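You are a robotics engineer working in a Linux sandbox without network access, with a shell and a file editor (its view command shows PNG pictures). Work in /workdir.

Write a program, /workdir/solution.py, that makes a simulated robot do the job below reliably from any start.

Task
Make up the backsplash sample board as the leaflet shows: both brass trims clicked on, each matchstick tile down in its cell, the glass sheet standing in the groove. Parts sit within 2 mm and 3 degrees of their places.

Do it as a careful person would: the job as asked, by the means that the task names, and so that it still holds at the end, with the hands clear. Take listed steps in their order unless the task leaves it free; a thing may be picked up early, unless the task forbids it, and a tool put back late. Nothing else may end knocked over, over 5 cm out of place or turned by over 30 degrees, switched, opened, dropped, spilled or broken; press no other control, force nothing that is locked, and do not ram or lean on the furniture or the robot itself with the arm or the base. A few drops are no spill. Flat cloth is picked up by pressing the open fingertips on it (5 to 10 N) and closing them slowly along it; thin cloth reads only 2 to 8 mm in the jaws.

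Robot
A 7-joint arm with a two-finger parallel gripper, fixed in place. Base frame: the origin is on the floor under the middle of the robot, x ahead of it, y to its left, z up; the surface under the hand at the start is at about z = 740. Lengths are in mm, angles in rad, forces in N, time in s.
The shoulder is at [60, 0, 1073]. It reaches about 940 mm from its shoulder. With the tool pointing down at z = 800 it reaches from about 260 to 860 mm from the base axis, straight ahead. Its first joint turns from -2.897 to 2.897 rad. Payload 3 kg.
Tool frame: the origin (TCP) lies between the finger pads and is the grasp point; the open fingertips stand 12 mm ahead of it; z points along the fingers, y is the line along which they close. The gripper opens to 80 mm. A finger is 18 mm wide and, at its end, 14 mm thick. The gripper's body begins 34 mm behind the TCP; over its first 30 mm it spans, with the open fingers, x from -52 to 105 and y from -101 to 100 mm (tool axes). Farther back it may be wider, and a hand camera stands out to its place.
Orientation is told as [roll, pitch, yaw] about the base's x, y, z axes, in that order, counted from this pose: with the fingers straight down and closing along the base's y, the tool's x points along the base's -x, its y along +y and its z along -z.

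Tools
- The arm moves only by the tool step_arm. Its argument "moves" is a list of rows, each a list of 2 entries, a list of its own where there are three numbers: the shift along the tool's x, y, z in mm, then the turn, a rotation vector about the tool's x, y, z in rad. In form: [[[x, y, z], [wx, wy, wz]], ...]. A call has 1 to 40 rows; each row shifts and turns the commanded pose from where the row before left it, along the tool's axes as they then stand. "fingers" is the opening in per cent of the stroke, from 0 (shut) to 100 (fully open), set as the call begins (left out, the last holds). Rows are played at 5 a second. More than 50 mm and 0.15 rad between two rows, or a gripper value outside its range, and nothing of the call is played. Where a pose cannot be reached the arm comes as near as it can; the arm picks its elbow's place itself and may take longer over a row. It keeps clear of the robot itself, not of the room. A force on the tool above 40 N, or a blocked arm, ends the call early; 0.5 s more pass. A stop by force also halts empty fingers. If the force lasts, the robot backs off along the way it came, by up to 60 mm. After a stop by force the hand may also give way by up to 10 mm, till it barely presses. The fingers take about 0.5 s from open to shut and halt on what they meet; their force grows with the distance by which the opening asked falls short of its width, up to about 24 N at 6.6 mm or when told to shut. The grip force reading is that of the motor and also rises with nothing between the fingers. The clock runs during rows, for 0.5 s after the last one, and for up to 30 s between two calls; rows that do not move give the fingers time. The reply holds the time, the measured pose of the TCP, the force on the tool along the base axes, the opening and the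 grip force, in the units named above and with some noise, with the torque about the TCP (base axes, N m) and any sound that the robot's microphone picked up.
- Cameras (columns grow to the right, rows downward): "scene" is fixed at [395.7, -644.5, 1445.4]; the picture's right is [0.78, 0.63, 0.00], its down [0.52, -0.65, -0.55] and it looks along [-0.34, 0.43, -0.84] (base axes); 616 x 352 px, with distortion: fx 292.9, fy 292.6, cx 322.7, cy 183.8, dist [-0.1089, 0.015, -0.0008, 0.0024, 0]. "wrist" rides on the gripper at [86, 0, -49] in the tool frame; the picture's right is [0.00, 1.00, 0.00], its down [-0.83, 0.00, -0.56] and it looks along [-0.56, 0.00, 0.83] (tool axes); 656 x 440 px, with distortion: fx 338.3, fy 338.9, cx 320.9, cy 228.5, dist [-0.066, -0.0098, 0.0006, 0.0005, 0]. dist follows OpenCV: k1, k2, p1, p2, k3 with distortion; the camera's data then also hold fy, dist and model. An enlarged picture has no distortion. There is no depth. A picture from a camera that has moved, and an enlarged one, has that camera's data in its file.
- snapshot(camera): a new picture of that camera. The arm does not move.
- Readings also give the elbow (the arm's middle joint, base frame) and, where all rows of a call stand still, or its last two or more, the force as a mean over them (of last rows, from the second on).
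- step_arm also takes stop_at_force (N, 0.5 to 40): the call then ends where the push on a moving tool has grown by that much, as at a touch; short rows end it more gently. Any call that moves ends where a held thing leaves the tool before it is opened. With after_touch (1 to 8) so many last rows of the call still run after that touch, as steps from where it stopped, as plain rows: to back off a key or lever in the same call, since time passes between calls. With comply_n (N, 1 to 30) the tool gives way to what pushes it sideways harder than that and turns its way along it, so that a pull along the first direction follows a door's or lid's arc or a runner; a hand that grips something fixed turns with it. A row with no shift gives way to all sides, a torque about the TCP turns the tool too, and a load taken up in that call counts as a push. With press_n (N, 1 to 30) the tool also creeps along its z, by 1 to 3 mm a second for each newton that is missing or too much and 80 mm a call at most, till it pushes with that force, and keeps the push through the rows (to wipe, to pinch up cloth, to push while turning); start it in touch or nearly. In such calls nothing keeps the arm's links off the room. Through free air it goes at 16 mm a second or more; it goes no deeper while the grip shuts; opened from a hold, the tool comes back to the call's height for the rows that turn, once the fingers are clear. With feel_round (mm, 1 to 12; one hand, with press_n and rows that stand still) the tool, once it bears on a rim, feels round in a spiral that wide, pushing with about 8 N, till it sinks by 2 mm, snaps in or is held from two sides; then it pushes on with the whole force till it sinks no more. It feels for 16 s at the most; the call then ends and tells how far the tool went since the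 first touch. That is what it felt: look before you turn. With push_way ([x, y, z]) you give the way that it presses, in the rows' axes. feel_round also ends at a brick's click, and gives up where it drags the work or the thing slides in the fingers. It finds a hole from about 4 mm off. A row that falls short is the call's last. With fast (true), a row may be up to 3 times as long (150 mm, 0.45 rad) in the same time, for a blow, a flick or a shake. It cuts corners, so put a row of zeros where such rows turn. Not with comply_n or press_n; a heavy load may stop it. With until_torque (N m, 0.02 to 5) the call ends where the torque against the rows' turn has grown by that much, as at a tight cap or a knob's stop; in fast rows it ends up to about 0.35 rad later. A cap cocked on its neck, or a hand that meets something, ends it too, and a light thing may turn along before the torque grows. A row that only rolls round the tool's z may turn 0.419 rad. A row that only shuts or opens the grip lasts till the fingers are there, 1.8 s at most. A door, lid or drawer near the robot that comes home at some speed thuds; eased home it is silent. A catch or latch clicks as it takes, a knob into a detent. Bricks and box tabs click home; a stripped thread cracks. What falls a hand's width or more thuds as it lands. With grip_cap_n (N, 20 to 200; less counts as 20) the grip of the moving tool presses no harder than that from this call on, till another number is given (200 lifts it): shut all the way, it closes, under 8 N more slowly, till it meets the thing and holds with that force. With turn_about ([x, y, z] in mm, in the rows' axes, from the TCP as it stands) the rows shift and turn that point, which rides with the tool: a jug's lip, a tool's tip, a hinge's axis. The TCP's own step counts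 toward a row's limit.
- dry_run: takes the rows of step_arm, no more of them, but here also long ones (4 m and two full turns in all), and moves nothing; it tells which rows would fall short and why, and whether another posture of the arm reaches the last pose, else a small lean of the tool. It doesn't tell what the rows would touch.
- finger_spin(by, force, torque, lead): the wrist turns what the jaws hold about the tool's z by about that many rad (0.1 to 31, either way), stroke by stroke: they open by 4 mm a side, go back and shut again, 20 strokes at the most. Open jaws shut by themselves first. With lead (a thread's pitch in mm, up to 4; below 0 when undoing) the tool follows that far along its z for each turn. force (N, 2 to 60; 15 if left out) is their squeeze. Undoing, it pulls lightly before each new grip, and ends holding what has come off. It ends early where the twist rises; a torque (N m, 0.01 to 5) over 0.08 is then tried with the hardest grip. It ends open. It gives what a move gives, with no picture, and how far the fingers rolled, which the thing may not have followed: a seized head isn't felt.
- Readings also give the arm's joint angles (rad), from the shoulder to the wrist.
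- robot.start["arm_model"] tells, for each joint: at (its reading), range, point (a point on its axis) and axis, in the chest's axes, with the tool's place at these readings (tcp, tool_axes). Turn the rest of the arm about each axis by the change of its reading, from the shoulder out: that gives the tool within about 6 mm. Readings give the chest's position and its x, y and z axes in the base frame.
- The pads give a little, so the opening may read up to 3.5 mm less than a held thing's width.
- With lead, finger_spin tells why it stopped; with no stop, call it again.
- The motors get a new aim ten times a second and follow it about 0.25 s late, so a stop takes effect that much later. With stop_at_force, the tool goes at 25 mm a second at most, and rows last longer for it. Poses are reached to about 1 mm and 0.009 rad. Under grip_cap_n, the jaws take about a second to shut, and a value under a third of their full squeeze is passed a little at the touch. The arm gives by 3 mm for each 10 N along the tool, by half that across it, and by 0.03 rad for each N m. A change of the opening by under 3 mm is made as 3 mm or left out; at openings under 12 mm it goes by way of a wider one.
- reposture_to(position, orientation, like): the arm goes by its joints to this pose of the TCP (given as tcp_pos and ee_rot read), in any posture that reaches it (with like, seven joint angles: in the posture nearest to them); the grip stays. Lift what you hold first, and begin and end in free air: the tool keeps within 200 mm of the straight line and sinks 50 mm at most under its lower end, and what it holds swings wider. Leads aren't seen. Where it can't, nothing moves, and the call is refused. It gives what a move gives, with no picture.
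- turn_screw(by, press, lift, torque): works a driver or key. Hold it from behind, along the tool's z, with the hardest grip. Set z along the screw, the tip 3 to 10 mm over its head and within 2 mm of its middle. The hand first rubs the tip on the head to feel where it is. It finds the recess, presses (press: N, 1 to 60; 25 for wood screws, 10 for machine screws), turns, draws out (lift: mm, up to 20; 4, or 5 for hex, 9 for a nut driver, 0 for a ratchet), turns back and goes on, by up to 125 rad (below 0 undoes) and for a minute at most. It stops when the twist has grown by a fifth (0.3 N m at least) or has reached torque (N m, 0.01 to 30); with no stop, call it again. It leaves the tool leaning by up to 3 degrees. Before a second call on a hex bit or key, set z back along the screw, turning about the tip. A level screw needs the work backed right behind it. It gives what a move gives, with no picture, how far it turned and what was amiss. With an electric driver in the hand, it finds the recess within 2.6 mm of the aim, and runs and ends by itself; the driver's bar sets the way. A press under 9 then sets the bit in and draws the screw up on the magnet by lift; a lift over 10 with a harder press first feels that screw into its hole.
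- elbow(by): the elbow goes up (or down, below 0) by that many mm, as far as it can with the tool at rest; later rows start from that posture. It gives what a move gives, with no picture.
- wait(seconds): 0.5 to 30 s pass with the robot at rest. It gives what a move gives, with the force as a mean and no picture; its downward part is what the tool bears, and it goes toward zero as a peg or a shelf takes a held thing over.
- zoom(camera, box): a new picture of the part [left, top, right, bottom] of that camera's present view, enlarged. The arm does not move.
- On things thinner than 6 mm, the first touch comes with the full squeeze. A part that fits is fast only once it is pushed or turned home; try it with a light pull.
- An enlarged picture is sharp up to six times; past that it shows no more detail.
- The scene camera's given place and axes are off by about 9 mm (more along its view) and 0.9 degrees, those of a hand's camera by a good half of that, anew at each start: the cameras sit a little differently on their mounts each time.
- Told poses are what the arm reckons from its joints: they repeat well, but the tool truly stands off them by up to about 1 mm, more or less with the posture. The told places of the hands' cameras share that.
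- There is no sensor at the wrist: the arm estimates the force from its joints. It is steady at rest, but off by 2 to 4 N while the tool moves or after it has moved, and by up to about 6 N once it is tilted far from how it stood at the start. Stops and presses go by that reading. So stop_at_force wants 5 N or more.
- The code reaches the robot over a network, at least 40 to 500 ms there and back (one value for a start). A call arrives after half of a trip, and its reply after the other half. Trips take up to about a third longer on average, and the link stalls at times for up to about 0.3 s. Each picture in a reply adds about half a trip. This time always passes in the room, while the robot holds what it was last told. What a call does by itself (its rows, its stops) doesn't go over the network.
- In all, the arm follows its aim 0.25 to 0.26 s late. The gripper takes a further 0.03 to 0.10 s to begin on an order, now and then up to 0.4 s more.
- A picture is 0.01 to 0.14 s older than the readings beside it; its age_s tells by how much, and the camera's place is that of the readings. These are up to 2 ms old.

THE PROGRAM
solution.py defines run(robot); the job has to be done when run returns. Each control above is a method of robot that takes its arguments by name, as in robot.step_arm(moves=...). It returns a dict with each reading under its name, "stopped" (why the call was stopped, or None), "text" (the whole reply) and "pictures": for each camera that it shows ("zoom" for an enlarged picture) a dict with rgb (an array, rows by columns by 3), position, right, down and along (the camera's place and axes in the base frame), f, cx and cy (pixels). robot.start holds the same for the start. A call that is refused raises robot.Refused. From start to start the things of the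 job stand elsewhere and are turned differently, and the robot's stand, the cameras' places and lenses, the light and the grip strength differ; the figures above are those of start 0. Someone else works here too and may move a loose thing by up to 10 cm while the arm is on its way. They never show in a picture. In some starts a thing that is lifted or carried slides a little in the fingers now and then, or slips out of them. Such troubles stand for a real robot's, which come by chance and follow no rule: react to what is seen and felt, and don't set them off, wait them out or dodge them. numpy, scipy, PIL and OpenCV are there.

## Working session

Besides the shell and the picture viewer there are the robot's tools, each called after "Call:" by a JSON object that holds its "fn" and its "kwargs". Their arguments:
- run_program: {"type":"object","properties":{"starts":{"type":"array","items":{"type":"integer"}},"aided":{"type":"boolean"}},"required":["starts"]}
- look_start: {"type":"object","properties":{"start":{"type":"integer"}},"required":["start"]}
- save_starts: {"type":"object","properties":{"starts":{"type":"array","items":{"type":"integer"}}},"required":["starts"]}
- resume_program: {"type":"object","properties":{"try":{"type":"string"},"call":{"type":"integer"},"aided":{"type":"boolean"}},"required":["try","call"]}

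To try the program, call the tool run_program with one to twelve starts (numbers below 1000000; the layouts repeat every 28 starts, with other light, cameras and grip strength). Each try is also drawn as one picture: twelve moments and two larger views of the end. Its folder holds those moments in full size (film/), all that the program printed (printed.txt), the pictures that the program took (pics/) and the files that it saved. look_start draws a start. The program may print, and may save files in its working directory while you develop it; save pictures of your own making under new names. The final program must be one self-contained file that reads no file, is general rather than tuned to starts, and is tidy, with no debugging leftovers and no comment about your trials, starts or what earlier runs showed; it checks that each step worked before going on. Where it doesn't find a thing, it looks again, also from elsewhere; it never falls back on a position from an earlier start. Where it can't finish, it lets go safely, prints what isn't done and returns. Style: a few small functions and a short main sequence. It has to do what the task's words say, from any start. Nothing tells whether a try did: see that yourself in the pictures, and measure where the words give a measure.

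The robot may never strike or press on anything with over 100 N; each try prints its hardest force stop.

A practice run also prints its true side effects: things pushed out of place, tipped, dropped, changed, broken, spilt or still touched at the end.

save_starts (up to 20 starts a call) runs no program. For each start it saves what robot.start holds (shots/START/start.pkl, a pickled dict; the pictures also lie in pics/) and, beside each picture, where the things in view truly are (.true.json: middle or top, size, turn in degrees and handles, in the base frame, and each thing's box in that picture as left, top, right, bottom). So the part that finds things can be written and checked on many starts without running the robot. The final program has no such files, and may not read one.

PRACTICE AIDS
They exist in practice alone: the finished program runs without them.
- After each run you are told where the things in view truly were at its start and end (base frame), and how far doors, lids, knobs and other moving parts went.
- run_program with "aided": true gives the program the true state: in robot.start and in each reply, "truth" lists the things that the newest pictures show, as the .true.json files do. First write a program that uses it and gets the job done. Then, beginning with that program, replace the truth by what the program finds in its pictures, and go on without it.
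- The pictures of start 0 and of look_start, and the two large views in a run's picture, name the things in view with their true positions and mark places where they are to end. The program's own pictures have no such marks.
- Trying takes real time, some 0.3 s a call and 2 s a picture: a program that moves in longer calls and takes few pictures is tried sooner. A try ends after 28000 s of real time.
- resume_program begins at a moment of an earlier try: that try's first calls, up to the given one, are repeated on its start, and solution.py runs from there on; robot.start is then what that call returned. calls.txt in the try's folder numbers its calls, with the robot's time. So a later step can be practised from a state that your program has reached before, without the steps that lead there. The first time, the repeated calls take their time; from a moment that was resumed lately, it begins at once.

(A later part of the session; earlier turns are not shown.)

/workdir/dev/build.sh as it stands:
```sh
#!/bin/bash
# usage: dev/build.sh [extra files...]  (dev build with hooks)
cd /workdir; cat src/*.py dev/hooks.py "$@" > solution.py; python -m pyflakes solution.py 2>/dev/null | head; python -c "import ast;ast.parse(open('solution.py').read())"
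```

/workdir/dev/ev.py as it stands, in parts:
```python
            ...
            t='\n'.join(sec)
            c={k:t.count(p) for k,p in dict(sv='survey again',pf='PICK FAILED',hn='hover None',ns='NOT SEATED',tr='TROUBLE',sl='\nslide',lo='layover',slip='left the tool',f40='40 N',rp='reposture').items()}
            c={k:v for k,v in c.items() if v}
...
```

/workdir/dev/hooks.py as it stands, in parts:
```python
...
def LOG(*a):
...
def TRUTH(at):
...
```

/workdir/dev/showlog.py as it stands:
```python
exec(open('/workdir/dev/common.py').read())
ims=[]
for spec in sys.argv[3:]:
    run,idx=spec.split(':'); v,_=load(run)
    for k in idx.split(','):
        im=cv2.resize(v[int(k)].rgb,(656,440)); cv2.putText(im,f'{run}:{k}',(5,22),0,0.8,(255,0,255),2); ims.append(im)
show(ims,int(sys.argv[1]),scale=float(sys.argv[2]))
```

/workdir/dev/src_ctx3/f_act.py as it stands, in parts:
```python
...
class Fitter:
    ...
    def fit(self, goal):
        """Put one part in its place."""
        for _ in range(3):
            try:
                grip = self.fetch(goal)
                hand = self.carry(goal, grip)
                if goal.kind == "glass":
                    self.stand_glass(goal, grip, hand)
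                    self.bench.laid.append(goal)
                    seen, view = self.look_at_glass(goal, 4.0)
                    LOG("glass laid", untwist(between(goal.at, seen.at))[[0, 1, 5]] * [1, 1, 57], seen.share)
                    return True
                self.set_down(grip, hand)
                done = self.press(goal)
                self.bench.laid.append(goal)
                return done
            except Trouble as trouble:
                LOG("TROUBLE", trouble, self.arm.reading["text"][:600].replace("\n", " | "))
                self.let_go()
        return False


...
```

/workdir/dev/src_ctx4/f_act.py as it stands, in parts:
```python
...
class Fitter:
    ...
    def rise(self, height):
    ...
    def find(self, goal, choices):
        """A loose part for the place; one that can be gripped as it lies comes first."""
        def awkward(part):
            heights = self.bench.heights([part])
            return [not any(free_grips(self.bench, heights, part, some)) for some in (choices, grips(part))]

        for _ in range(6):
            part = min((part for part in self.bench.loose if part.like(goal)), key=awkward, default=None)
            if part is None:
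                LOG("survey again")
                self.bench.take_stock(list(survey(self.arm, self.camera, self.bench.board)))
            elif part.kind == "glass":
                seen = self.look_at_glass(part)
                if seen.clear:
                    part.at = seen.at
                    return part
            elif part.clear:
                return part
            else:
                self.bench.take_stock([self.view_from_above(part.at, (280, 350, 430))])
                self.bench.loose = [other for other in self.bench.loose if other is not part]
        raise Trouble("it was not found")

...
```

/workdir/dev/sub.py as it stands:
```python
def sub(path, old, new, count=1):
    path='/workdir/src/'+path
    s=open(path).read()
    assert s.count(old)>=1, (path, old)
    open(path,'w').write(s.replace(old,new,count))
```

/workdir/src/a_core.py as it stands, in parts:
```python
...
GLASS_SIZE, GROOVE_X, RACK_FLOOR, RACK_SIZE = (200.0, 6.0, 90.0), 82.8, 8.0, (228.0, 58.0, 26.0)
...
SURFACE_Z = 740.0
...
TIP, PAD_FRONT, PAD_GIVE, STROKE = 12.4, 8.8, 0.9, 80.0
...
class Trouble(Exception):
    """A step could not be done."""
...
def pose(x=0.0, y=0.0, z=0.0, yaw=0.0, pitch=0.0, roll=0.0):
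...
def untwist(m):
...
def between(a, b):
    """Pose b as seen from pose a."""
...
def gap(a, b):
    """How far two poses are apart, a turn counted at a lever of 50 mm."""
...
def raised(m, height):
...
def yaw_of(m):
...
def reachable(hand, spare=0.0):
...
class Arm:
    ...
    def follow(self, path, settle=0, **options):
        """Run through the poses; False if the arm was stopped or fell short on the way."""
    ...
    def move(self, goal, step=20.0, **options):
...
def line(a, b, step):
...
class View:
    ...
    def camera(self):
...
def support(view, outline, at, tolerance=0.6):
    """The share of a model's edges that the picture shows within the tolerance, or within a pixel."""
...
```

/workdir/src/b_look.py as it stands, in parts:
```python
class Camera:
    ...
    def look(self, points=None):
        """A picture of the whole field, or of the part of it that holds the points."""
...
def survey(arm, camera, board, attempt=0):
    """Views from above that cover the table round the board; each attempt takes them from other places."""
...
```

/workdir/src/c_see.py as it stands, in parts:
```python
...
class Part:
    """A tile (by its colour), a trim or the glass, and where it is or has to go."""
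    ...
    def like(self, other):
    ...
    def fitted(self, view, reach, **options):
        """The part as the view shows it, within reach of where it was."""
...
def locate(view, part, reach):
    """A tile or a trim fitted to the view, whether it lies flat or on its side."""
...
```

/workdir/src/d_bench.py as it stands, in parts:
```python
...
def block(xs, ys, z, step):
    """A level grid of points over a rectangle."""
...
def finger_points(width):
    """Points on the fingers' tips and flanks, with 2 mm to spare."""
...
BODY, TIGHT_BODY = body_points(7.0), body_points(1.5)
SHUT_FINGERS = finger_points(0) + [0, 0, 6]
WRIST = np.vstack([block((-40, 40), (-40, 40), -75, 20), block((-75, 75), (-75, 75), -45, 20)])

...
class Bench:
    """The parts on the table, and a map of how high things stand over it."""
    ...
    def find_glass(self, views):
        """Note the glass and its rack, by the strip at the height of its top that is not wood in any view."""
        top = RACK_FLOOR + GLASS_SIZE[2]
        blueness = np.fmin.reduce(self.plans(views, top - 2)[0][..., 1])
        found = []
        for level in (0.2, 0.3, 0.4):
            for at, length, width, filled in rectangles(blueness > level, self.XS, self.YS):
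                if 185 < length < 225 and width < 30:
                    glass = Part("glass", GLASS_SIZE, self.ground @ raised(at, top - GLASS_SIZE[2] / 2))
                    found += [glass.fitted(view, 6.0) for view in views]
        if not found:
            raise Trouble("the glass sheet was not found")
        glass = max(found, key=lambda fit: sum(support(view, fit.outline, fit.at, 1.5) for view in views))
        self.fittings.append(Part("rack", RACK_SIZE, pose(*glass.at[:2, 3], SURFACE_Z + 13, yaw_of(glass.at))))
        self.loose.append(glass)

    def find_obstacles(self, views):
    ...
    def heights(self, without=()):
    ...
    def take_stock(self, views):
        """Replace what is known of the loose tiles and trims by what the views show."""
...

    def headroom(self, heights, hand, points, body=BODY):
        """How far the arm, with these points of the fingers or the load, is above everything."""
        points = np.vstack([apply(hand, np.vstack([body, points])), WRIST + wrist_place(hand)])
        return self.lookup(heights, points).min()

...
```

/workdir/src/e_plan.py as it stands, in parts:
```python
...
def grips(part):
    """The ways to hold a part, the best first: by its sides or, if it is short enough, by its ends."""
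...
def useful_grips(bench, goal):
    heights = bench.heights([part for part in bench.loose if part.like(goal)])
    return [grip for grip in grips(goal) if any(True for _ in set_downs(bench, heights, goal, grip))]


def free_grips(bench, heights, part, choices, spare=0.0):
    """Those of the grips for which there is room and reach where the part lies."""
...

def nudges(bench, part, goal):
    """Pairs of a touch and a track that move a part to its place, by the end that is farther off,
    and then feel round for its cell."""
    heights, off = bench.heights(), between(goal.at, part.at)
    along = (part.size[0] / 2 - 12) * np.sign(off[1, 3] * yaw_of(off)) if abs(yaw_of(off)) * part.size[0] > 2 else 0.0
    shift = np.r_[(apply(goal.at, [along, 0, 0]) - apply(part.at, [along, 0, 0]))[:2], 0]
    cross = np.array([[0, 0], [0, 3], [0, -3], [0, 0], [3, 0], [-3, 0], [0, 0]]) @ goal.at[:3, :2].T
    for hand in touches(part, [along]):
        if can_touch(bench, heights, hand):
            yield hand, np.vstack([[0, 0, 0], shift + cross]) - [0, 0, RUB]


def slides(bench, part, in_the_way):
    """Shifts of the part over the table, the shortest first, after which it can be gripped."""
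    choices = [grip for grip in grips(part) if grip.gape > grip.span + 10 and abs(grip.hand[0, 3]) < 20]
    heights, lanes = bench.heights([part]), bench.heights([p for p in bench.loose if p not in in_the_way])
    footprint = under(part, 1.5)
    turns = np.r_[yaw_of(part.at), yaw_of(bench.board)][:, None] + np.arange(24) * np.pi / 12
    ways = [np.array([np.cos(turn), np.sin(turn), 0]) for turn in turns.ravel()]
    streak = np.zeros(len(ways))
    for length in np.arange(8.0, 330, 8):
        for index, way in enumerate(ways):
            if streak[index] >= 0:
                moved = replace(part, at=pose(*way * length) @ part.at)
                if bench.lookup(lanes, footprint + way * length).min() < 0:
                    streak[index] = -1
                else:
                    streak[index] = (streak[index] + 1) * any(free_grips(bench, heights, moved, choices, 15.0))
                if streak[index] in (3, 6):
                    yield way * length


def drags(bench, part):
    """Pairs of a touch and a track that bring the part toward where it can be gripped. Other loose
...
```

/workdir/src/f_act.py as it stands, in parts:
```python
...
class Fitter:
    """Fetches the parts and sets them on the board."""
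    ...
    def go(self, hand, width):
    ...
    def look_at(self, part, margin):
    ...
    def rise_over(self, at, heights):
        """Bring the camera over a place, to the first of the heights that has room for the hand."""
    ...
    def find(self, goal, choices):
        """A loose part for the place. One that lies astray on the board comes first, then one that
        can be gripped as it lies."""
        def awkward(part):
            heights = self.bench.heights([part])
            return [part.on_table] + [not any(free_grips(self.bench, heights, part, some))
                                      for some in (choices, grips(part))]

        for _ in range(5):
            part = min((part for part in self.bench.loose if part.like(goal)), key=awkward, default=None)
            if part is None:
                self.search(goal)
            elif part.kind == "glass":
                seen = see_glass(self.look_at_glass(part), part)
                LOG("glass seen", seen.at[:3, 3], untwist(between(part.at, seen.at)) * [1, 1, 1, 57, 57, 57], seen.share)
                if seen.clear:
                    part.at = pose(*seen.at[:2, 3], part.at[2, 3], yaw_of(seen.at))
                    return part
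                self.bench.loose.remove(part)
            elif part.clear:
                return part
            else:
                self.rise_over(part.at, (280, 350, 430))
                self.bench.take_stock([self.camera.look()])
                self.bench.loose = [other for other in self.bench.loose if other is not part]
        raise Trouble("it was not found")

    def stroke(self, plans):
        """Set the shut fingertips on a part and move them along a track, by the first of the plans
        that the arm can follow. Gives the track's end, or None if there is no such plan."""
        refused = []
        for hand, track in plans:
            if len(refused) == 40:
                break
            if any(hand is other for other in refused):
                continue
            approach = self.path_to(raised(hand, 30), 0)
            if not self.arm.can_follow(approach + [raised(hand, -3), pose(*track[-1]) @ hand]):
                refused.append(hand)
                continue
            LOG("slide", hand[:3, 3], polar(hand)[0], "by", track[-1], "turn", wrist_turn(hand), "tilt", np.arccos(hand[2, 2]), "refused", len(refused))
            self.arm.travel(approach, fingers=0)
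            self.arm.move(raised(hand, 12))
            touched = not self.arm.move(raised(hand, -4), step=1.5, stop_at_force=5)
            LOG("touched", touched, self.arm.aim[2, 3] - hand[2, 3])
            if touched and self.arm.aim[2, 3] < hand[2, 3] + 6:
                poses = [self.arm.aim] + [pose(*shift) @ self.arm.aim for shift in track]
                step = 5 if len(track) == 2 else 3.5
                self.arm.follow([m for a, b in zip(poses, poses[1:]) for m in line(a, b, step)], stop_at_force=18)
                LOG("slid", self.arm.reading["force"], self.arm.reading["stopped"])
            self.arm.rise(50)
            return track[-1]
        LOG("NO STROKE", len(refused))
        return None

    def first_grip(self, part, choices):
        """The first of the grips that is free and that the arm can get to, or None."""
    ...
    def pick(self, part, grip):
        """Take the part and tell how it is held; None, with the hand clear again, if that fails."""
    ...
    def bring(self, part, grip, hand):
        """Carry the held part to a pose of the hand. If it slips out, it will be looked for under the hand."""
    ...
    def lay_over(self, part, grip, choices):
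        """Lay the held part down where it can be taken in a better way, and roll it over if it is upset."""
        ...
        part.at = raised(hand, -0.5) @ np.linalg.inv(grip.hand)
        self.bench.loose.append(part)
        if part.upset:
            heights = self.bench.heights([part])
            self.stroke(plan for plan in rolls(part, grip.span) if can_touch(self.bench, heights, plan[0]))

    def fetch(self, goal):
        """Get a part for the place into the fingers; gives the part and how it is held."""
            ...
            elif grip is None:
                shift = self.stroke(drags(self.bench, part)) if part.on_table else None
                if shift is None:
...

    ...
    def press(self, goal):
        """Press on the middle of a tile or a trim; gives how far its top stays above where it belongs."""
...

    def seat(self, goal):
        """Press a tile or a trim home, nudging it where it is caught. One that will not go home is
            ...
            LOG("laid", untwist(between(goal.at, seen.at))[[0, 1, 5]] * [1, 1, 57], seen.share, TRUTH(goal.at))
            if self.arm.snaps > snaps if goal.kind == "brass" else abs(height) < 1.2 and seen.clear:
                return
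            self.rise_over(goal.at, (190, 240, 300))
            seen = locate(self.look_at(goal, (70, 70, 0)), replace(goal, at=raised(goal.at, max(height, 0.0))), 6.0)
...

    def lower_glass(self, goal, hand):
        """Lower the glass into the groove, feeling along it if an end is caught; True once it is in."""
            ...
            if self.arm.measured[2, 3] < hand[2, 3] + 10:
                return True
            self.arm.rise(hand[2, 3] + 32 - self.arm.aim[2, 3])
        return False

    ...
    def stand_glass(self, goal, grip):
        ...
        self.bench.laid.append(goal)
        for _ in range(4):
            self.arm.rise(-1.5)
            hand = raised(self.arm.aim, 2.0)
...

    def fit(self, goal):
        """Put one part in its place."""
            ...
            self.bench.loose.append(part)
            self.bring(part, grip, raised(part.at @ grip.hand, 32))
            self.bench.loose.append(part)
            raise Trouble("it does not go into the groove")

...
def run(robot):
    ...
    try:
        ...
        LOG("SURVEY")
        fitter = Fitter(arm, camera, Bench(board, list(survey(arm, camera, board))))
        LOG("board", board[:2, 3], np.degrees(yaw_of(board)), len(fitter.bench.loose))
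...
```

```bash
cd /workdir; python - <<'E'
exec(open('/workdir/dev/sub.py').read())
sub('d_bench.py','''        if not found:
            raise Trouble("the glass sheet was not found")
        glass = max(found, key=lambda fit: sum(support(view, fit.outline, fit.at, 1.5) for view in views))
        self.fittings.append(Part("rack", RACK_SIZE, pose(*glass.at[:2, 3], SURFACE_Z + 13, yaw_of(glass.at))))
        self.loose.append(glass)
''','''        if found:
            glass = max(found, key=lambda fit: sum(support(view, fit.outline, fit.at, 1.5) for view in views))
            self.fittings.append(Part("rack", RACK_SIZE, pose(*glass.at[:2, 3], SURFACE_Z + 13, yaw_of(glass.at))))
            self.loose.append(glass)
''')
sub('d_bench.py','''    def headroom(self''','''    def forget(self, part):
        self.loose = [other for other in self.loose if other is not part]

    def headroom(self''')
open('src/d_bench.py','a').write('''

def map_bench(arm, camera, board):
    """Survey the table till the glass, the tallest thing to keep clear of, is known."""
    for attempt in range(4):
        bench = Bench(board, list(survey(arm, camera, board, attempt)))
        if any(part.kind == "glass" for part in bench.loose):
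            return bench
    raise Trouble("the glass sheet was not found")
''')
s=open('src/f_act.py').read()
s=s.replace('self.bench.loose.remove(part)','self.bench.forget(part)').replace('self.bench.loose = [other for other in self.bench.loose if other is not part]','self.bench.forget(part)')
open('src/f_act.py','w').write(s)
sub('f_act.py','''            self.bench.loose.append(part)
            self.bring(part, grip, raised(part.at @ grip.hand, 32))
''','''            self.bring(part, grip, raised(part.at @ grip.hand, 32))
''')
sub('f_act.py','Fitter(arm, camera, Bench(board, list(survey(arm, camera, board))))','Fitter(arm, camera, map_bench(arm, camera, board))')
E
cat > dev/exp9.py <<'E'

_mk=Fitter.make_up
_rng=np.random.default_rng(3)
def _make_up(self,goals):
    def upset(goal,n):
        part,grip=self.fetch(goal)
        for k in range(n):
            if k:
                part.share=0; cand=part.at
                self.rise_over(cand,(280,350)); self.bench.take_stock([self.camera.look()])
                part=min((p for p in self.bench.loose if p.like(goal)),key=lambda p:np.linalg.norm((p.at-cand)[:2,3]))
                grip=self.pick(part,self.first_grip(part,grips(part)))
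            part.upset=True; self.lay_over(part,grip,[]); part.share=0; part.upset=False
        self.bench.loose.remove(part); self.bench.loose.append(part)
    LOG('upsetting'); upset(goals[0],1); upset(goals[1],2)
    for k in (2,5): upset(goals[k],1)
    _mk(self,goals)
Fitter.make_up=_make_up
_carry=Fitter.carry; _done=set()
def _c(self,part,goal,grip):
    hand=_carry(self,part,goal,grip)
    if id(goal) in _done or goal.kind=='brass': return hand
    _done.add(id(goal))
    if goal.kind=='glass': return pose(*goal.at[:3,0]*1.7)@hand
    a=_rng.uniform(0,6.28); r=_rng.uniform(3,6.5); d=np.array([np.cos(a),np.sin(a),0])*r
    LOG('INJECT',d[:2]); return pose(*goal.at[:3,:3]@d)@hand
Fitter.carry=_c
E
dev/build.sh dev/exp9.py
```

```text
(no output)
```

Call:
{"fn": "run_program", "kwargs": {"starts": [7], "aided": true}}

```text
start 7: the program ran to its end; ended at 5899 s after 3267 calls; force stops 1, the hardest at 40 N; side effects: none; picture: runs/023_start7/film.png
truly, at the start (base frame, mm): medium matchstick tile middle [753.0, 431.0, 745.0], turned -139.0 degrees; short matchstick tile middle [384.0, -201.0, 745.0], turned -107.0 degrees; medium matchstick tile middle [673.0, 201.0, 745.0], turned -76.0 degrees; long matchstick tile middle [317.0, -191.0, 745.0], turned -107.0 degrees; long matchstick tile middle [564.0, 189.0, 745.0], turned 158.0 degrees; short matchstick tile middle [447.0, 167.0, 745.0], turned 158.0 degrees; medium matchstick tile middle [387.0, -287.0, 745.0], turned -169.0 degrees; medium matchstick tile middle [334.0, -356.0, 745.0], turned 60.0 degrees; medium matchstick tile middle [351.0, 344.0, 745.0], turned -95.0 degrees; medium matchstick tile middle [556.0, 446.0, 745.0], turned -159.0 degrees; short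 matchstick tile middle [482.0, 257.0, 745.0], turned 34.0 degrees; long matchstick tile middle [765.0, 364.0, 745.0], turned 168.0 degrees; long matchstick tile middle [723.0, -413.0, 745.0], turned 2.0 degrees; short matchstick tile middle [737.0, -194.0, 745.0], turned -120.0 degrees; long matchstick tile middle [596.0, -303.0, 745.0], turned 34.0 degrees; short matchstick tile middle [633.0, -387.0, 745.0], turned -62.0 degrees
truly, at the end (base frame, mm): medium matchstick tile middle [542.0, 13.0, 766.0], turned -90.0 degrees; short matchstick tile middle [580.0, 0.0, 766.0], turned -90.0 degrees; medium matchstick tile middle [580.0, -65.0, 766.0], turned -90.0 degrees; long matchstick tile middle [561.0, 52.0, 766.0], turned 90.0 degrees; long matchstick tile middle [561.0, -52.0, 766.0], turned 90.0 degrees; short matchstick tile middle [542.0, 76.0, 768.0], turned 90.0 degrees; medium matchstick tile middle [580.0, 65.0, 766.0], turned -89.0 degrees; medium matchstick tile middle [544.0, -65.0, 768.0], turned 90.0 degrees; medium matchstick tile middle [442.0, 384.0, 745.0], turned -95.0 degrees; medium matchstick tile middle [522.0, -13.0, 766.0], turned 90.0 degrees; short matchstick tile middle [523.0, -78.0, 766.0], turned -90.0 degrees; long matchstick tile middle [504.0, 52.0, 766.0], turned 90.0 degrees; long matchstick tile middle [504.0, -52.0, 766.0], turned 90.0 degrees; short matchstick tile middle [485.0, 81.0, 769.0], turned -92.0 degrees; long matchstick tile middle [596.0, -303.0, 745.0], turned 34.0 degrees; short matchstick tile middle [485.0, -78.0, 766.0], turned -89.0 degrees
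grey part: it does not go home
grey part: it could not be picked up
grey part: it could not be picked up
grey part: it could not be picked up
blue part: it does not go home
blue part: it does not go home
blue part: it does not go home
blue part: it does not go home
white part: it does not go home
white part: it does not go home
white part: it does not go home
white part: it does not go home
grey part: it could not be picked up
grey part: it could not be picked up
grey part: it could not be picked up
grey part: it could not be picked up
white part: it does not go home
white part: it was not found
white part: it was not found
white part: it was not found
grey part: it could not be picked up
grey part: it could not be picked up
grey part: it could not be picked up
grey part: it could not be picked up
Not done: part 7 (grey), part 8 (blue), part 10 (white), part 11 (grey), part 16 (white), part 17 (grey)
```

```bash
cd /workdir; python dev/ev.py runs/023_start7; sed -n '/upsetting/,/===== 0/p' runs/023_start7/log.txt | grep -E "layover|touched|slid |gripped|NO STR|EVENT" | cut -c1-110 | head -30;  python dev/ev.py 023_start7:0,1 60 | grep -E "=====|layover|touched|gripped|pressed" | cut -c1-100; python dev/ev.py 023_start7:6 42 | cut -c1-140
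```

```text
023_start7 0:sl5,lo5,rp 3:ns,sl 4:ns,sl 5:ns,sl 6:pf42,ns4,tr4,sl3,f404 7:ns16,tr4,sl12,f404 8:ns,sl2 9:ns16,tr4,sl12,f404 10:pf3,tr4,lo53,f404 11:ns3,sl3 13:ns2,sl2 14:ns,sl 15:sv15,ns4,tr4,sl3,f404,rp3 16:pf56,tr4,f404,rp 17:ns,sl
gripped 13.8 13.5 29.9 0.75 
layover [636.15 300.91] UPSET
touched True -0.12
slid [1.3, 2.6, -1.9] None
gripped 13.8 13.5 30.1 -0.65 
layover [382.39  38.83] UPSET
touched True -0.61
slid [1.8, 0.8, 1.6] None
gripped 13.8 11.2 29.9 -0.04 
layover [382.6   39.41] UPSET
touched True 0.36
slid [0.3, 1.0, -1.5] None
gripped 74.0 73.3 30.0 -1.09 
layover [ 387.84 -287.49] UPSET
NO STROKE 0
gripped 15.0 14.2 30.4 -0.34 
layover [ 328.24 -183.08] UPSET
touched True -0.61
slid [1.2, 2.2, 0.4] None
023_start7 ===== 0 brass 114.5 call 116
gripped 13.8 11.2 30.1 0.11
layover [636.07 301.06] UPSET
touched True 0.12
gripped 13.8 13.5 30.2 -0.65 UPSET
layover [382.39 39.06] UPSET
touched True -0.12
gripped 13.8 13.2 30.0 -0.16 UPSET
layover [635.95 300.8 ] UPSET
touched True 0.12
gripped 13.8 11.2 30.2 -0.07
layover [382.6 39.41] UPSET
touched True 0.12
gripped 13.8 11.2 30.2 0.32
layover [636.07 301.06] UPSET
touched True 0.36
gripped 13.8 13.5 30.4 -0.22
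pressed 0.54 [-6.1, -0.8, 23.9] 1 tilt 0.0
023_start7 ===== 1 brass 114.5 call 240
gripped 13.8 13.5 29.9 0.03
pressed 0.82 [0.9, 0.5, 0.9] 2 tilt 0.0
023_start7 ===== 6 grey 100.0 call 373
grip [564.61 190.22] 539.27 [0. 0.] 15.0 29.0 turn -0.75
v64 hover (([-0.36, -0.31, -0.08]), (1.0)) | true long m [-0.1 -1.4 0. ] yaw 0 tilt 0
gripped 15.0 14.2 29.9 -0.11
v65 in hand [ -0.03 0.29 -10.4 ] [-0.03 0.29] 1.0 0.74 | true long m [ 0.1 -1.2 -10.3] yaw 0 tilt 0
INJECT [-0.34 -3.38]
down [-0.15 0.08 0.19] 784.0 [1.1, 2.3, 0.4] False
pressed 4.99 [-0.2, -1.2, -0.2] 2 tilt 0.0
v66 laid [0.26 0.39 0.08] 0.8 | true long m [-0.7 -2. 2. ] yaw 0 tilt 25
v67 NOT SEATED [-0.47 1.56 0.36] 0.82 | true long m [-0.7 -2. 2. ] yaw 0 tilt 25
slide [559.48 -55.93 790.73] 502.6 by [ 1.56 0.47 -1.2 ] turn 1.69 tilt 0.35 refused 0
touched True -0.12
slid [-0.9, 0.8, 2.3] None
pressed 4.54 [-0.4, 3.4, -1.2] 2 tilt 0.0
v68 laid [-0.29 -0.48 -0. ] 0.55 | true long m [-0.7 -1. 2. ] yaw 0 tilt 23
v69 NOT SEATED [ 0.17 1.78 -0.02] 1.0 | true long m [-0.7 -1. 2. ] yaw 0 tilt 23
slide [559.23 -55.3 790.28] 502.28 by [ 1.78 -0.17 -1.2 ] turn 1.68 tilt 0.35 refused 0
touched True 0.36
slid [0.7, 1.8, 5.2] None
pressed 4.83 [-1.8, 1.3, -0.6] 2 tilt 0.0
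v70 laid [-0.67 -0.34 0. ] 0.55 | true long m [-0.7 -1. 2. ] yaw 0 tilt 22
v71 NOT SEATED [-0.32 1.94 -0.08] 1.0 | true long m [-0.7 -1. 2. ] yaw 0 tilt 22
slide [559.07 -55.79 790.56] 502.17 by [ 1.94 0.32 -1.2 ] turn 1.68 tilt 0.35 refused 0
touched True -0.36
slid [1.0, 0.6, 5.8] None
pressed 4.45 [0.5, 3.4, 3.5] 2 tilt 0.0
v72 laid [-0.36 -0.29 -0.13] 0.7 | true long m [-0.7 -1. 2. ] yaw 0 tilt 23
v73 NOT SEATED [-0.31 2.02 -0.04] 1.0 | true long m [-0.7 -1. 2. ] yaw 0 tilt 23
TROUBLE it does not go home t: 825.3 | tcp_pos: [611.5, -57.3, 845.3] | ee_rot: [-0.003, 0.501, -0.101] | force: [-0.4, 2.3, 0.7] | mean for
grip [558.99 -51.57] 501.65 [0. 0.] 15.0 29.0 turn 1.67
v74 hover (([-1.3 , -3.09, 0.65]), (0.77)) | true long m [-0.4 -3. -2.4] yaw 0 tilt 23
gripped 15.0 0.0 23.0 -0.51
PICK FAILED None
v75 grip [560.28 -50.49] 502.83 [0. 0.] 15.0 29.0 turn 1.67
v76 hover (([-2.28, -0.72, -0.2 ]), (0.98)) | true long m [-1.5 -0.7 -4.4] yaw -0 tilt 0
gripped 15.0 0.0 23.1 -0.42
PICK FAILED None
v77 grip [560.59 -53.08] 503.39 [0. 0.] 15.0 29.0 turn 1.67
v78 hover (([-0.08, -0.41, 0.15]), (0.98)) | true long m [ 1.1 -0.4 -4.4] yaw 0 tilt 0
gripped 15.0 0.0 20.7 -0.04
PICK FAILED None
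v79 grip [560.75 -53.29] 503.58 [0. 0.] 15.0 29.0 turn 1.67
```

```bash
cd /workdir; python - <<'E'
exec(open('/workdir/dev/sub.py').read())
s=open('src/e_plan.py').read()
a=s.index('def nudges('); b=s.index('def slides(')
s=s[:a]+'''def sweeps(bench, goal):
    """For each side of a place, the first and last pose of a push with the shut fingertips that
    passes just over the neighbours and squares a part that stands proud."""
    heights, (length, width, height) = bench.heights(), goal.size
    for turn, reach in ((0, length / 2), (np.pi, length / 2), (np.pi / 2, width / 2 - 2), (-np.pi / 2, width / 2 - 2)):
        side = goal.at @ pose(z=height / 2, yaw=turn)
        for run_up, lift, tilt, flip in itertools.product((11, 7, 4), (1.2, 2.6), (0, -0.35, -0.55), (0, np.pi)):
            ends = [side @ pose(reach + out, 0, lift, pitch=tilt) @ pose(9, 0, TIP, flip) for out in (run_up, 0)]
            if all(reachable(m) and bench.headroom(heights, m, FINGERTIPS, TIGHT_BODY) > 0.6 for m in ends):
                yield ends
                break


'''+s[b:]
open('src/e_plan.py','w').write(s)
sub('d_bench.py','''SHUT_FINGERS = finger_points(0) + [0, 0, 6]
''','''SHUT_FINGERS, FINGERTIPS = finger_points(0) + [0, 0, 6], block((-9, 9), (-14, 14), -TIP, 2)
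''')
s=open('src/f_act.py').read()
a=s.index('    def seat('); b=s.index('    def lower_glass(')
s=s[:a]+'''    def square_up(self, goal):
        """Push a part that is caught on the ribs or the rail over its place, from each side in turn."""
        for start, end in sweeps(self.bench, goal):
            self.go(raised(start, 25), 0)
            free = self.arm.move(start, step=2, settle=1, stop_at_force=5)
            if free:
                self.arm.move(end, step=2, stop_at_force=8)
            LOG("sweep", between(goal.at, end)[:3, 3], np.arccos(min(1, end[2, 2])), free, self.arm.reading["stopped"] and self.arm.reading["force"])
            self.arm.rise(30)

    def seat(self, goal):
        """Press a tile or a trim home, squaring it up if it is caught; True if it is in its place then."""
        snaps = self.arm.snaps
        for attempt in range(4):
            if attempt:
                self.square_up(goal)
            height = self.press(goal)
            seen = goal.fitted(self.look_at(goal, (40, 40, 0)), 0.0, windows=(2.0, 1.2, 0.7))
            LOG("laid", untwist(between(goal.at, seen.at))[[0, 1, 5]] * [1, 1, 57], seen.share, TRUTH(goal.at))
            if self.arm.snaps > snaps if goal.kind == "brass" else abs(height) < 1.2 and seen.clear:
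                return True
            self.rise_over(goal.at, (190, 240, 300))
            seen = locate(self.look_at(goal, (70, 70, 0)), replace(goal, at=raised(goal.at, max(height, 0.0))), 9.0)
            LOG("NOT SEATED", untwist(between(goal.at, seen.at))[[0, 1, 5]] * [1, 1, 57], seen.share, TRUTH(goal.at))
            if seen.clear and gap(seen.at, goal.at) < 2.0:
                return True
            if not seen.clear and height < 1.2:
                raise Trouble("it is not in its place")
        return not self.take_off(seen, goal)

    def take_off(self, part, goal):
        """Lift a part that lies astray off the board and lay it on the table; False if it gives no hold."""
        grip = self.first_grip(part, grips(part))
        held = grip and self.pick(part, grip)
        if held:
            self.lay_over(part, held, useful_grips(self.bench, goal))
        return bool(held)

'''+s[b:]
open('src/f_act.py','w').write(s)
sub('f_act.py','''        return not self.take_off(seen, goal)
''','''        if self.take_off(seen, goal):
            raise Trouble("it did not go home")
        self.press(goal)
''')
sub('f_act.py','''squaring it up if it is caught; True if it is in its place then."""''','''squaring it up if it is caught, and taking it off if that fails."""''')
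sub('f_act.py','''and seen.clear:
                return True
            self.rise_over''','''and seen.clear:
                return
            self.rise_over''')
sub('f_act.py','''< 2.0:
                return True
''','''< 2.0:
                return
''')
sub('f_act.py','''        """A loose part for the place. One that lies astray on the board comes first, then one that
        can be gripped as it lies."""''','''        """A loose part for the place; one that can be gripped as it lies comes first."""''')
sub('f_act.py','''            return [part.on_table] + [not any(free_grips(self.bench, heights, part, some))
                                      for some in (choices, grips(part))]
''','''            return [not any(free_grips(self.bench, heights, part, some)) for some in (choices, grips(part))]
''')
sub('f_act.py','''self.stroke(drags(self.bench, part)) if part.on_table else None''','''self.stroke(drags(self.bench, part))''')
sub('e_plan.py','''bench.heights([part for part in bench.loose if part.like(goal)])''','bench.heights()')
sub('f_act.py','''                step = 5 if len(track) == 2 else 3.5
                self.arm.follow([m for a, b in zip(poses, poses[1:]) for m in line(a, b, step)], stop_at_force=18)
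''','''                self.arm.follow([m for a, b in zip(poses, poses[1:]) for m in line(a, b, 5)], stop_at_force=18)
''')
sub('f_act.py','''            for _ in range(4):
                try:''','''            for _ in range(3):
                try:''')
sub('../dev/ev.py',"f40='40 N'","f40='limit at 40 N',sw='\\nsweep',ge='glass error',up='UPSET'")
sub('../dev/exp9.py',"upset(goals[0],1); upset(goals[1],2)\n    for k in (2,5): upset(goals[k],1)","upset(goals[5],1)")
sub('../dev/exp9.py',"or goal.kind=='brass': return hand",": return hand")
E
dev/build.sh dev/exp9.py
```

```text
(no output)
```

Call:
{"fn": "run_program", "kwargs": {"starts": [7], "aided": true}}

```text
start 7: the program ran to its end; ended at 2955 s after 1288 calls; force stops 3, the hardest at 40 N; side effects: none; picture: runs/024_start7/film.png
truly, at the start (base frame, mm): medium matchstick tile middle [753.0, 431.0, 745.0], turned -139.0 degrees; short matchstick tile middle [384.0, -201.0, 745.0], turned -107.0 degrees; medium matchstick tile middle [673.0, 201.0, 745.0], turned -76.0 degrees; long matchstick tile middle [317.0, -191.0, 745.0], turned -107.0 degrees; long matchstick tile middle [564.0, 189.0, 745.0], turned 158.0 degrees; short matchstick tile middle [447.0, 167.0, 745.0], turned 158.0 degrees; medium matchstick tile middle [387.0, -287.0, 745.0], turned -169.0 degrees; medium matchstick tile middle [334.0, -356.0, 745.0], turned 60.0 degrees; medium matchstick tile middle [351.0, 344.0, 745.0], turned -95.0 degrees; medium matchstick tile middle [556.0, 446.0, 745.0], turned -159.0 degrees; short matchstick tile middle [482.0, 257.0, 745.0], turned 34.0 degrees; long matchstick tile middle [765.0, 364.0, 745.0], turned 168.0 degrees; long matchstick tile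 middle [723.0, -413.0, 745.0], turned 2.0 degrees; short matchstick tile middle [737.0, -194.0, 745.0], turned -120.0 degrees; long matchstick tile middle [596.0, -303.0, 745.0], turned 34.0 degrees; short matchstick tile middle [633.0, -387.0, 745.0], turned -62.0 degrees
truly, at the end (base frame, mm): medium matchstick tile middle [542.0, 12.0, 766.0], turned -89.0 degrees; short matchstick tile middle [580.0, -1.0, 766.0], turned -90.0 degrees; medium matchstick tile middle [580.0, -66.0, 766.0], turned -90.0 degrees; long matchstick tile middle [561.0, 51.0, 766.0], turned 90.0 degrees; long matchstick tile middle [561.0, -53.0, 766.0], turned 90.0 degrees; short matchstick tile middle [541.0, 77.0, 766.0], turned 90.0 degrees; medium matchstick tile middle [580.0, 67.0, 768.0], turned -92.0 degrees; medium matchstick tile middle [542.0, -66.0, 766.0], turned 90.0 degrees; medium matchstick tile middle [523.0, 64.0, 766.0], turned -90.0 degrees; medium matchstick tile middle [523.0, -14.0, 766.0], turned 90.0 degrees; short matchstick tile middle [523.0, -79.0, 766.0], turned -89.0 degrees; long matchstick tile middle [504.0, 51.0, 766.0], turned 90.0 degrees; long matchstick tile middle [504.0, -53.0, 766.0], turned 90.0 degrees; short matchstick tile middle [484.0, 77.0, 766.0], turned -90.0 degrees; long matchstick tile middle [484.0, -1.0, 766.0], turned 90.0 degrees; short matchstick tile middle [485.0, -79.0, 766.0], turned 90.0 degrees
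blue part: it did not go home
grey part: it did not go home
Not done: part 2 (brass)
```

```bash
cd /workdir; python dev/ev.py runs/024_start7; grep -E "^=====|INJECT|^pressed|NOT SEATED|glass error|limit at|^sweep.*\[.*\[" runs/024_start7/log.txt | sed 's/ tilt 0.0$//; s/pressed \([-0-9.]*\) .*/p\1/; s/NOT SEATED.*tilt /t/; s/===== \([0-9]*\).*/\n\1/; s/stopped in.*//; s/^sweep \(\[[^]]*\]\) \([0-9.]*\) \(True\|False\) .*/S\1\3/' | tr '\n' ' ' | sed 's/  \([0-9]* \)\(INJ\|glass\)/\n\1\2/g; s/  */ /g' | cut -c1-420; echo; python dev/ev.py 024_start7:1 | cut -c1-150 | head -24; grep ^final runs/024_start7/log.txt | sed -n '1,3p;19p'
```

```text
024_start7 0:pf,ns4,f402,sw12,rp 1:ns4,sw6 2:ns4,sw12 3:ns,sw4 4:ns,sw4 5:ns,sl,lo,sw4,up,rp 6:ns,sw4 7:ns4,tr,sl,lo,sw12,up 8:ns2,sl,sw8 9:ns,sw4 10:hn,ns4,tr,lo,sw12 11:ns,sw4 12:ns,sw4 13:ns,sw4 14:ns,sw4 15:ns3,sw12 16:ns,sl,sw4 17:ns2,sw8 18:ge2
 EVENT 47 99.5 None slid [1.2, 1.0, -1.2] 
0 INJECT [3.29 1.96] p6.41 t0 S[58.44 0. 23.88]False p6.29 t0 S[58.44 0. 23.88]False S[ 0. 13.9 19.6]True p6.6 t0 S[58.44 0. 23.88]False p6.46 t0 EVENT 145 328.0 None EVENT 150 336.1 None p4.45
1 INJECT [ 1.58 -4.78] p6.62 t0 S[ -0. -13.9 19.6]True p6.37 t0 p6.31 t0 S[ -0. -13.9 19.6]True p6.81 t0 p6.46
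2 INJECT [3.75 2.52] p3.4 t4 S[46. -0. 20.]True p3.47 t4 S[46. -0. 20.]True p3.6 t4 S[46. -0. 20.]True p3.82 t4 p3.19
3 INJECT [-3.53 0.47] p3.58 t6 p0.16
4 INJECT [-0.34 -3.38] p4.38 t22 p0.03
5 INJECT [-3.72 3.04] p2.86 t3 S[59. -0. 20.]False S[ 0. -14.5 18.6]False p-0.23
6 INJECT [-4.58 2.14] p2.55 t3 p0.28
7 INJECT [-0.5 -6.33] p6.2 t90 S[33. -0. 20.]False S[ 0. -14.5 18.6]False p5.06 t90 S[33. -0. 20.]False S[ 0. -14.5 18.6]False p5.24 t90 S[33. -0. 20.]False S[ 0. -14.5 18.6]False p4.86 t90 p-0.15
8 INJECT [-1.12 5.15] p4.95 NOT SEATED [-0.47 -0.36 0.03] 1.0 p4.6 NOT SEATED [-0.56 -0.85 0.09] 1.0 p-0.03
9 INJECT [-1.34 -3.79] p5.13 NOT SEATED [-1.82 1.89 0.1 ] 1.0 p0.21
10 INJECT [6.41 0.06] p8.75 NOT SEATED [-1.2 1.03 -0.3 ] 0.8 S[46. -0. 20.]False p9.46 NOT SEATED [-1.02 1.63 1.13] 0.8 S[46. -0. 20.]False p10.03 NOT SEATED [-0.86 1.8 1.21] 0.8 S[46. -0. 20.]False p9.87 NOT SEATED [-0.85 1.62 0.89] 0.8 p0.01
11 INJECT [-1.22 3.91] p5.0 NOT SEATED [-1.8 -0.38 -0.05] 1.0 p-0.17
12 INJECT [ 3.91 -3.19] p3.16 NOT SEATED [ 2. -0.05 -3.12] 1.0 p0.13
13 INJECT [-5.61 1.03] p2.58 NOT SEATED [-6.18 -0.4 1.39] 1.0 S[59. -0. 20.]False p0.38
14 INJECT [5.38 1.04] p5.26 NOT SEATED [7.05 0.92 0.87] 1.0 p-0.14
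15 INJECT [-2.33 2.36] p4.33 NOT SEATED [-1.5 -0.19 -0.75] 1.0 S[33. 0. 20.]False p4.28 NOT SEATED [-0.22 -0.58 -0.04] 0.97 S[33. 0. 20.]False p4.3 NOT SEATED [-0.22 -1.2 0.26] 0.85 S[33. 0. 20.]False S[-33. -0. 18.6]False p0.08
16 INJECT [-3.35 -5.29] p2.69 NOT SEATED [-4.13 1.03 0.19] 0.97 p-0.08
17 INJECT [1.39 5.02] p5.18 t180 p3.51 t166 p0.16
18 glass error 1.26 0.43 -0.06 glass error 0.31 0.29 0.07 

024_start7 ===== 1 brass 114.5 call 151
grip [387.54 43.68] 330.44 [0. 0.] 13.8 27.8 turn 0.95
v28 hover (([-0.41, -1.86, 0.23]), (0.98)) | true short [136.8 5.5 -1. ] yaw -84 tilt 0
gripped 13.8 13.5 29.8 -0.54
v29 in hand [ 0.7 0.32 -11.4 ] [0.7 0.32] 1.0 0.7 | true short [138.6 8.8 -12.4] yaw -84 tilt 0
INJECT [ 1.58 -4.78]
down [ 0.42 -1.1 0.74] 784.19 [2.4, 1.4, 0.4] False
pressed 6.62 [0.8, 1.7, 1.7] 0 tilt 0.0
v30 laid [ 0.48 0.01 -0. ] 0.61 | true short [-148.6 -87.3 -21.6] yaw 73 tilt 0
v31 NOT SEATED [0.87 1.4 0.23] 0.85 | true short [-148.6 -87.3 -21.6] yaw 73 tilt 0
sweep [ 0. 13.9 19.6] 0.0 True None
sweep [ -0. -13.9 19.6] 0.0 True [1.3, 1.7, 3.1]
pressed 6.37 [0.8, 2.5, 1.1] 0 tilt 0.0
v32 laid [ 1.38 -0.19 -0.04] 0.64 | true short [-148.6 -87.3 -21.6] yaw 73 tilt 0
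v33 NOT SEATED [4.42 2.88 1.91] 0.62 | true short [-148.6 -87.3 -21.6] yaw 73 tilt 0
sweep [ 0. 13.9 19.6] 0.0 True None
sweep [ -0. -13.9 19.6] 0.0 True None
pressed 6.31 [-4.0, 3.3, 8.3] 0 tilt 0.0
v34 laid [ 0.04 -0.36 -0.04] 0.55 | true short [-148.6 -87.3 -21.6] yaw 73 tilt 0
v35 NOT SEATED [4.59 2.5 2.03] 0.7 | true short [-148.6 -87.3 -21.6] yaw 73 tilt 0
sweep [ 0. 13.9 19.6] 0.0 True None
sweep [ -0. -13.9 19.6] 0.0 True [-0.1, -0.3, 2.9]
pressed 6.81 [0.9, 1.5, 0.5] 0 tilt 0.0
v36 laid [-0.46 -0.08 -0.05] 0.52 | true short [-148.6 -87.3 -21.6] yaw 73 tilt 0
final brass [ 2.85  0.31 -0.41] 0.68
final brass [1.47 3.28 0.28] 0.38
final teal [ 2.28 -0.85 -1.6 ] 0.75
final glass [-0.41  0.63 -0.08] 1.0
```

```bash
cd /workdir; python dev/ev.py 024_start7:0 60 | tail -9 | cut -c1-170;  sed -n '141,150p' runs/024_start7/calls.txt; python dev/showlog.py 3 0.66 024_start7:20,26,27,30,31,37
```

```text
v25 laid [0.57 0.65 0.42] 0.54 | true long m [ 31.6 73.9 -21.6] yaw -22 tilt 0
v26 NOT SEATED [ 2.95 -3.62 -2.43] 0.72 | true long m [ 31.6 73.9 -21.6] yaw -22 tilt 0
grip [535.41 111.51] 488.31 [0. 0.] 13.8 27.8 turn -0.27
v27 hover (([6.52, 0.62, 0.43]), (0.58)) | true long m [ 25.3 78.6 -28.1] yaw -20 tilt 0
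 EVENT 145 328.0 None stopped in row 1: the force on the tool passed its limit at 40 N (the readings are from after the stop); the commanded pose is now the measured one 
gripped 13.8 0.0 23.7 6.49
PICK FAILED None
 EVENT 150 336.1 None stopped in row 10: the force on the tool passed its limit at 40 N (the readings are from after the stop); the commanded pose is now the measured one
pressed 4.45 [1.5, 1.7, 1.9] 0 tilt 0.0
141 322.9 s step_arm
142 323.1 s zoom
143 324.6 s step_arm
144 326.7 s step_arm
145 328.0 s step_arm
146 329.1 s step_arm
147 330.4 s step_arm
148 332.6 s step_arm
149 333.5 s step_arm
150 336.1 s step_arm
```

View /workdir/v/a.png

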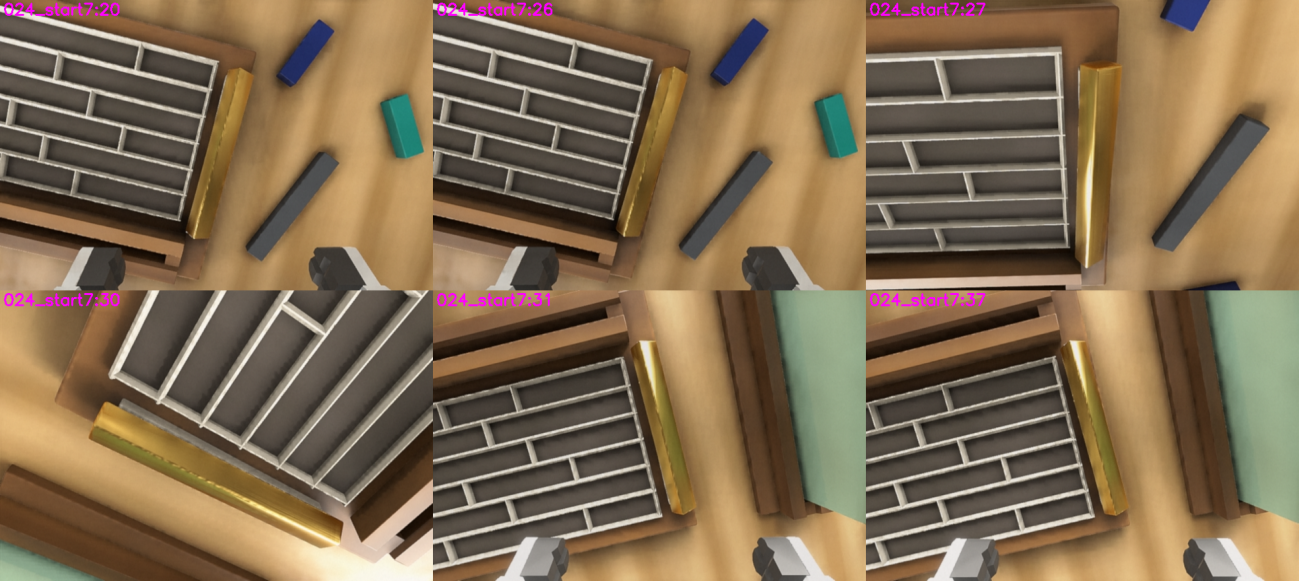

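```bash
cd /workdir; dev/build.sh
```

```text
(no output)
```

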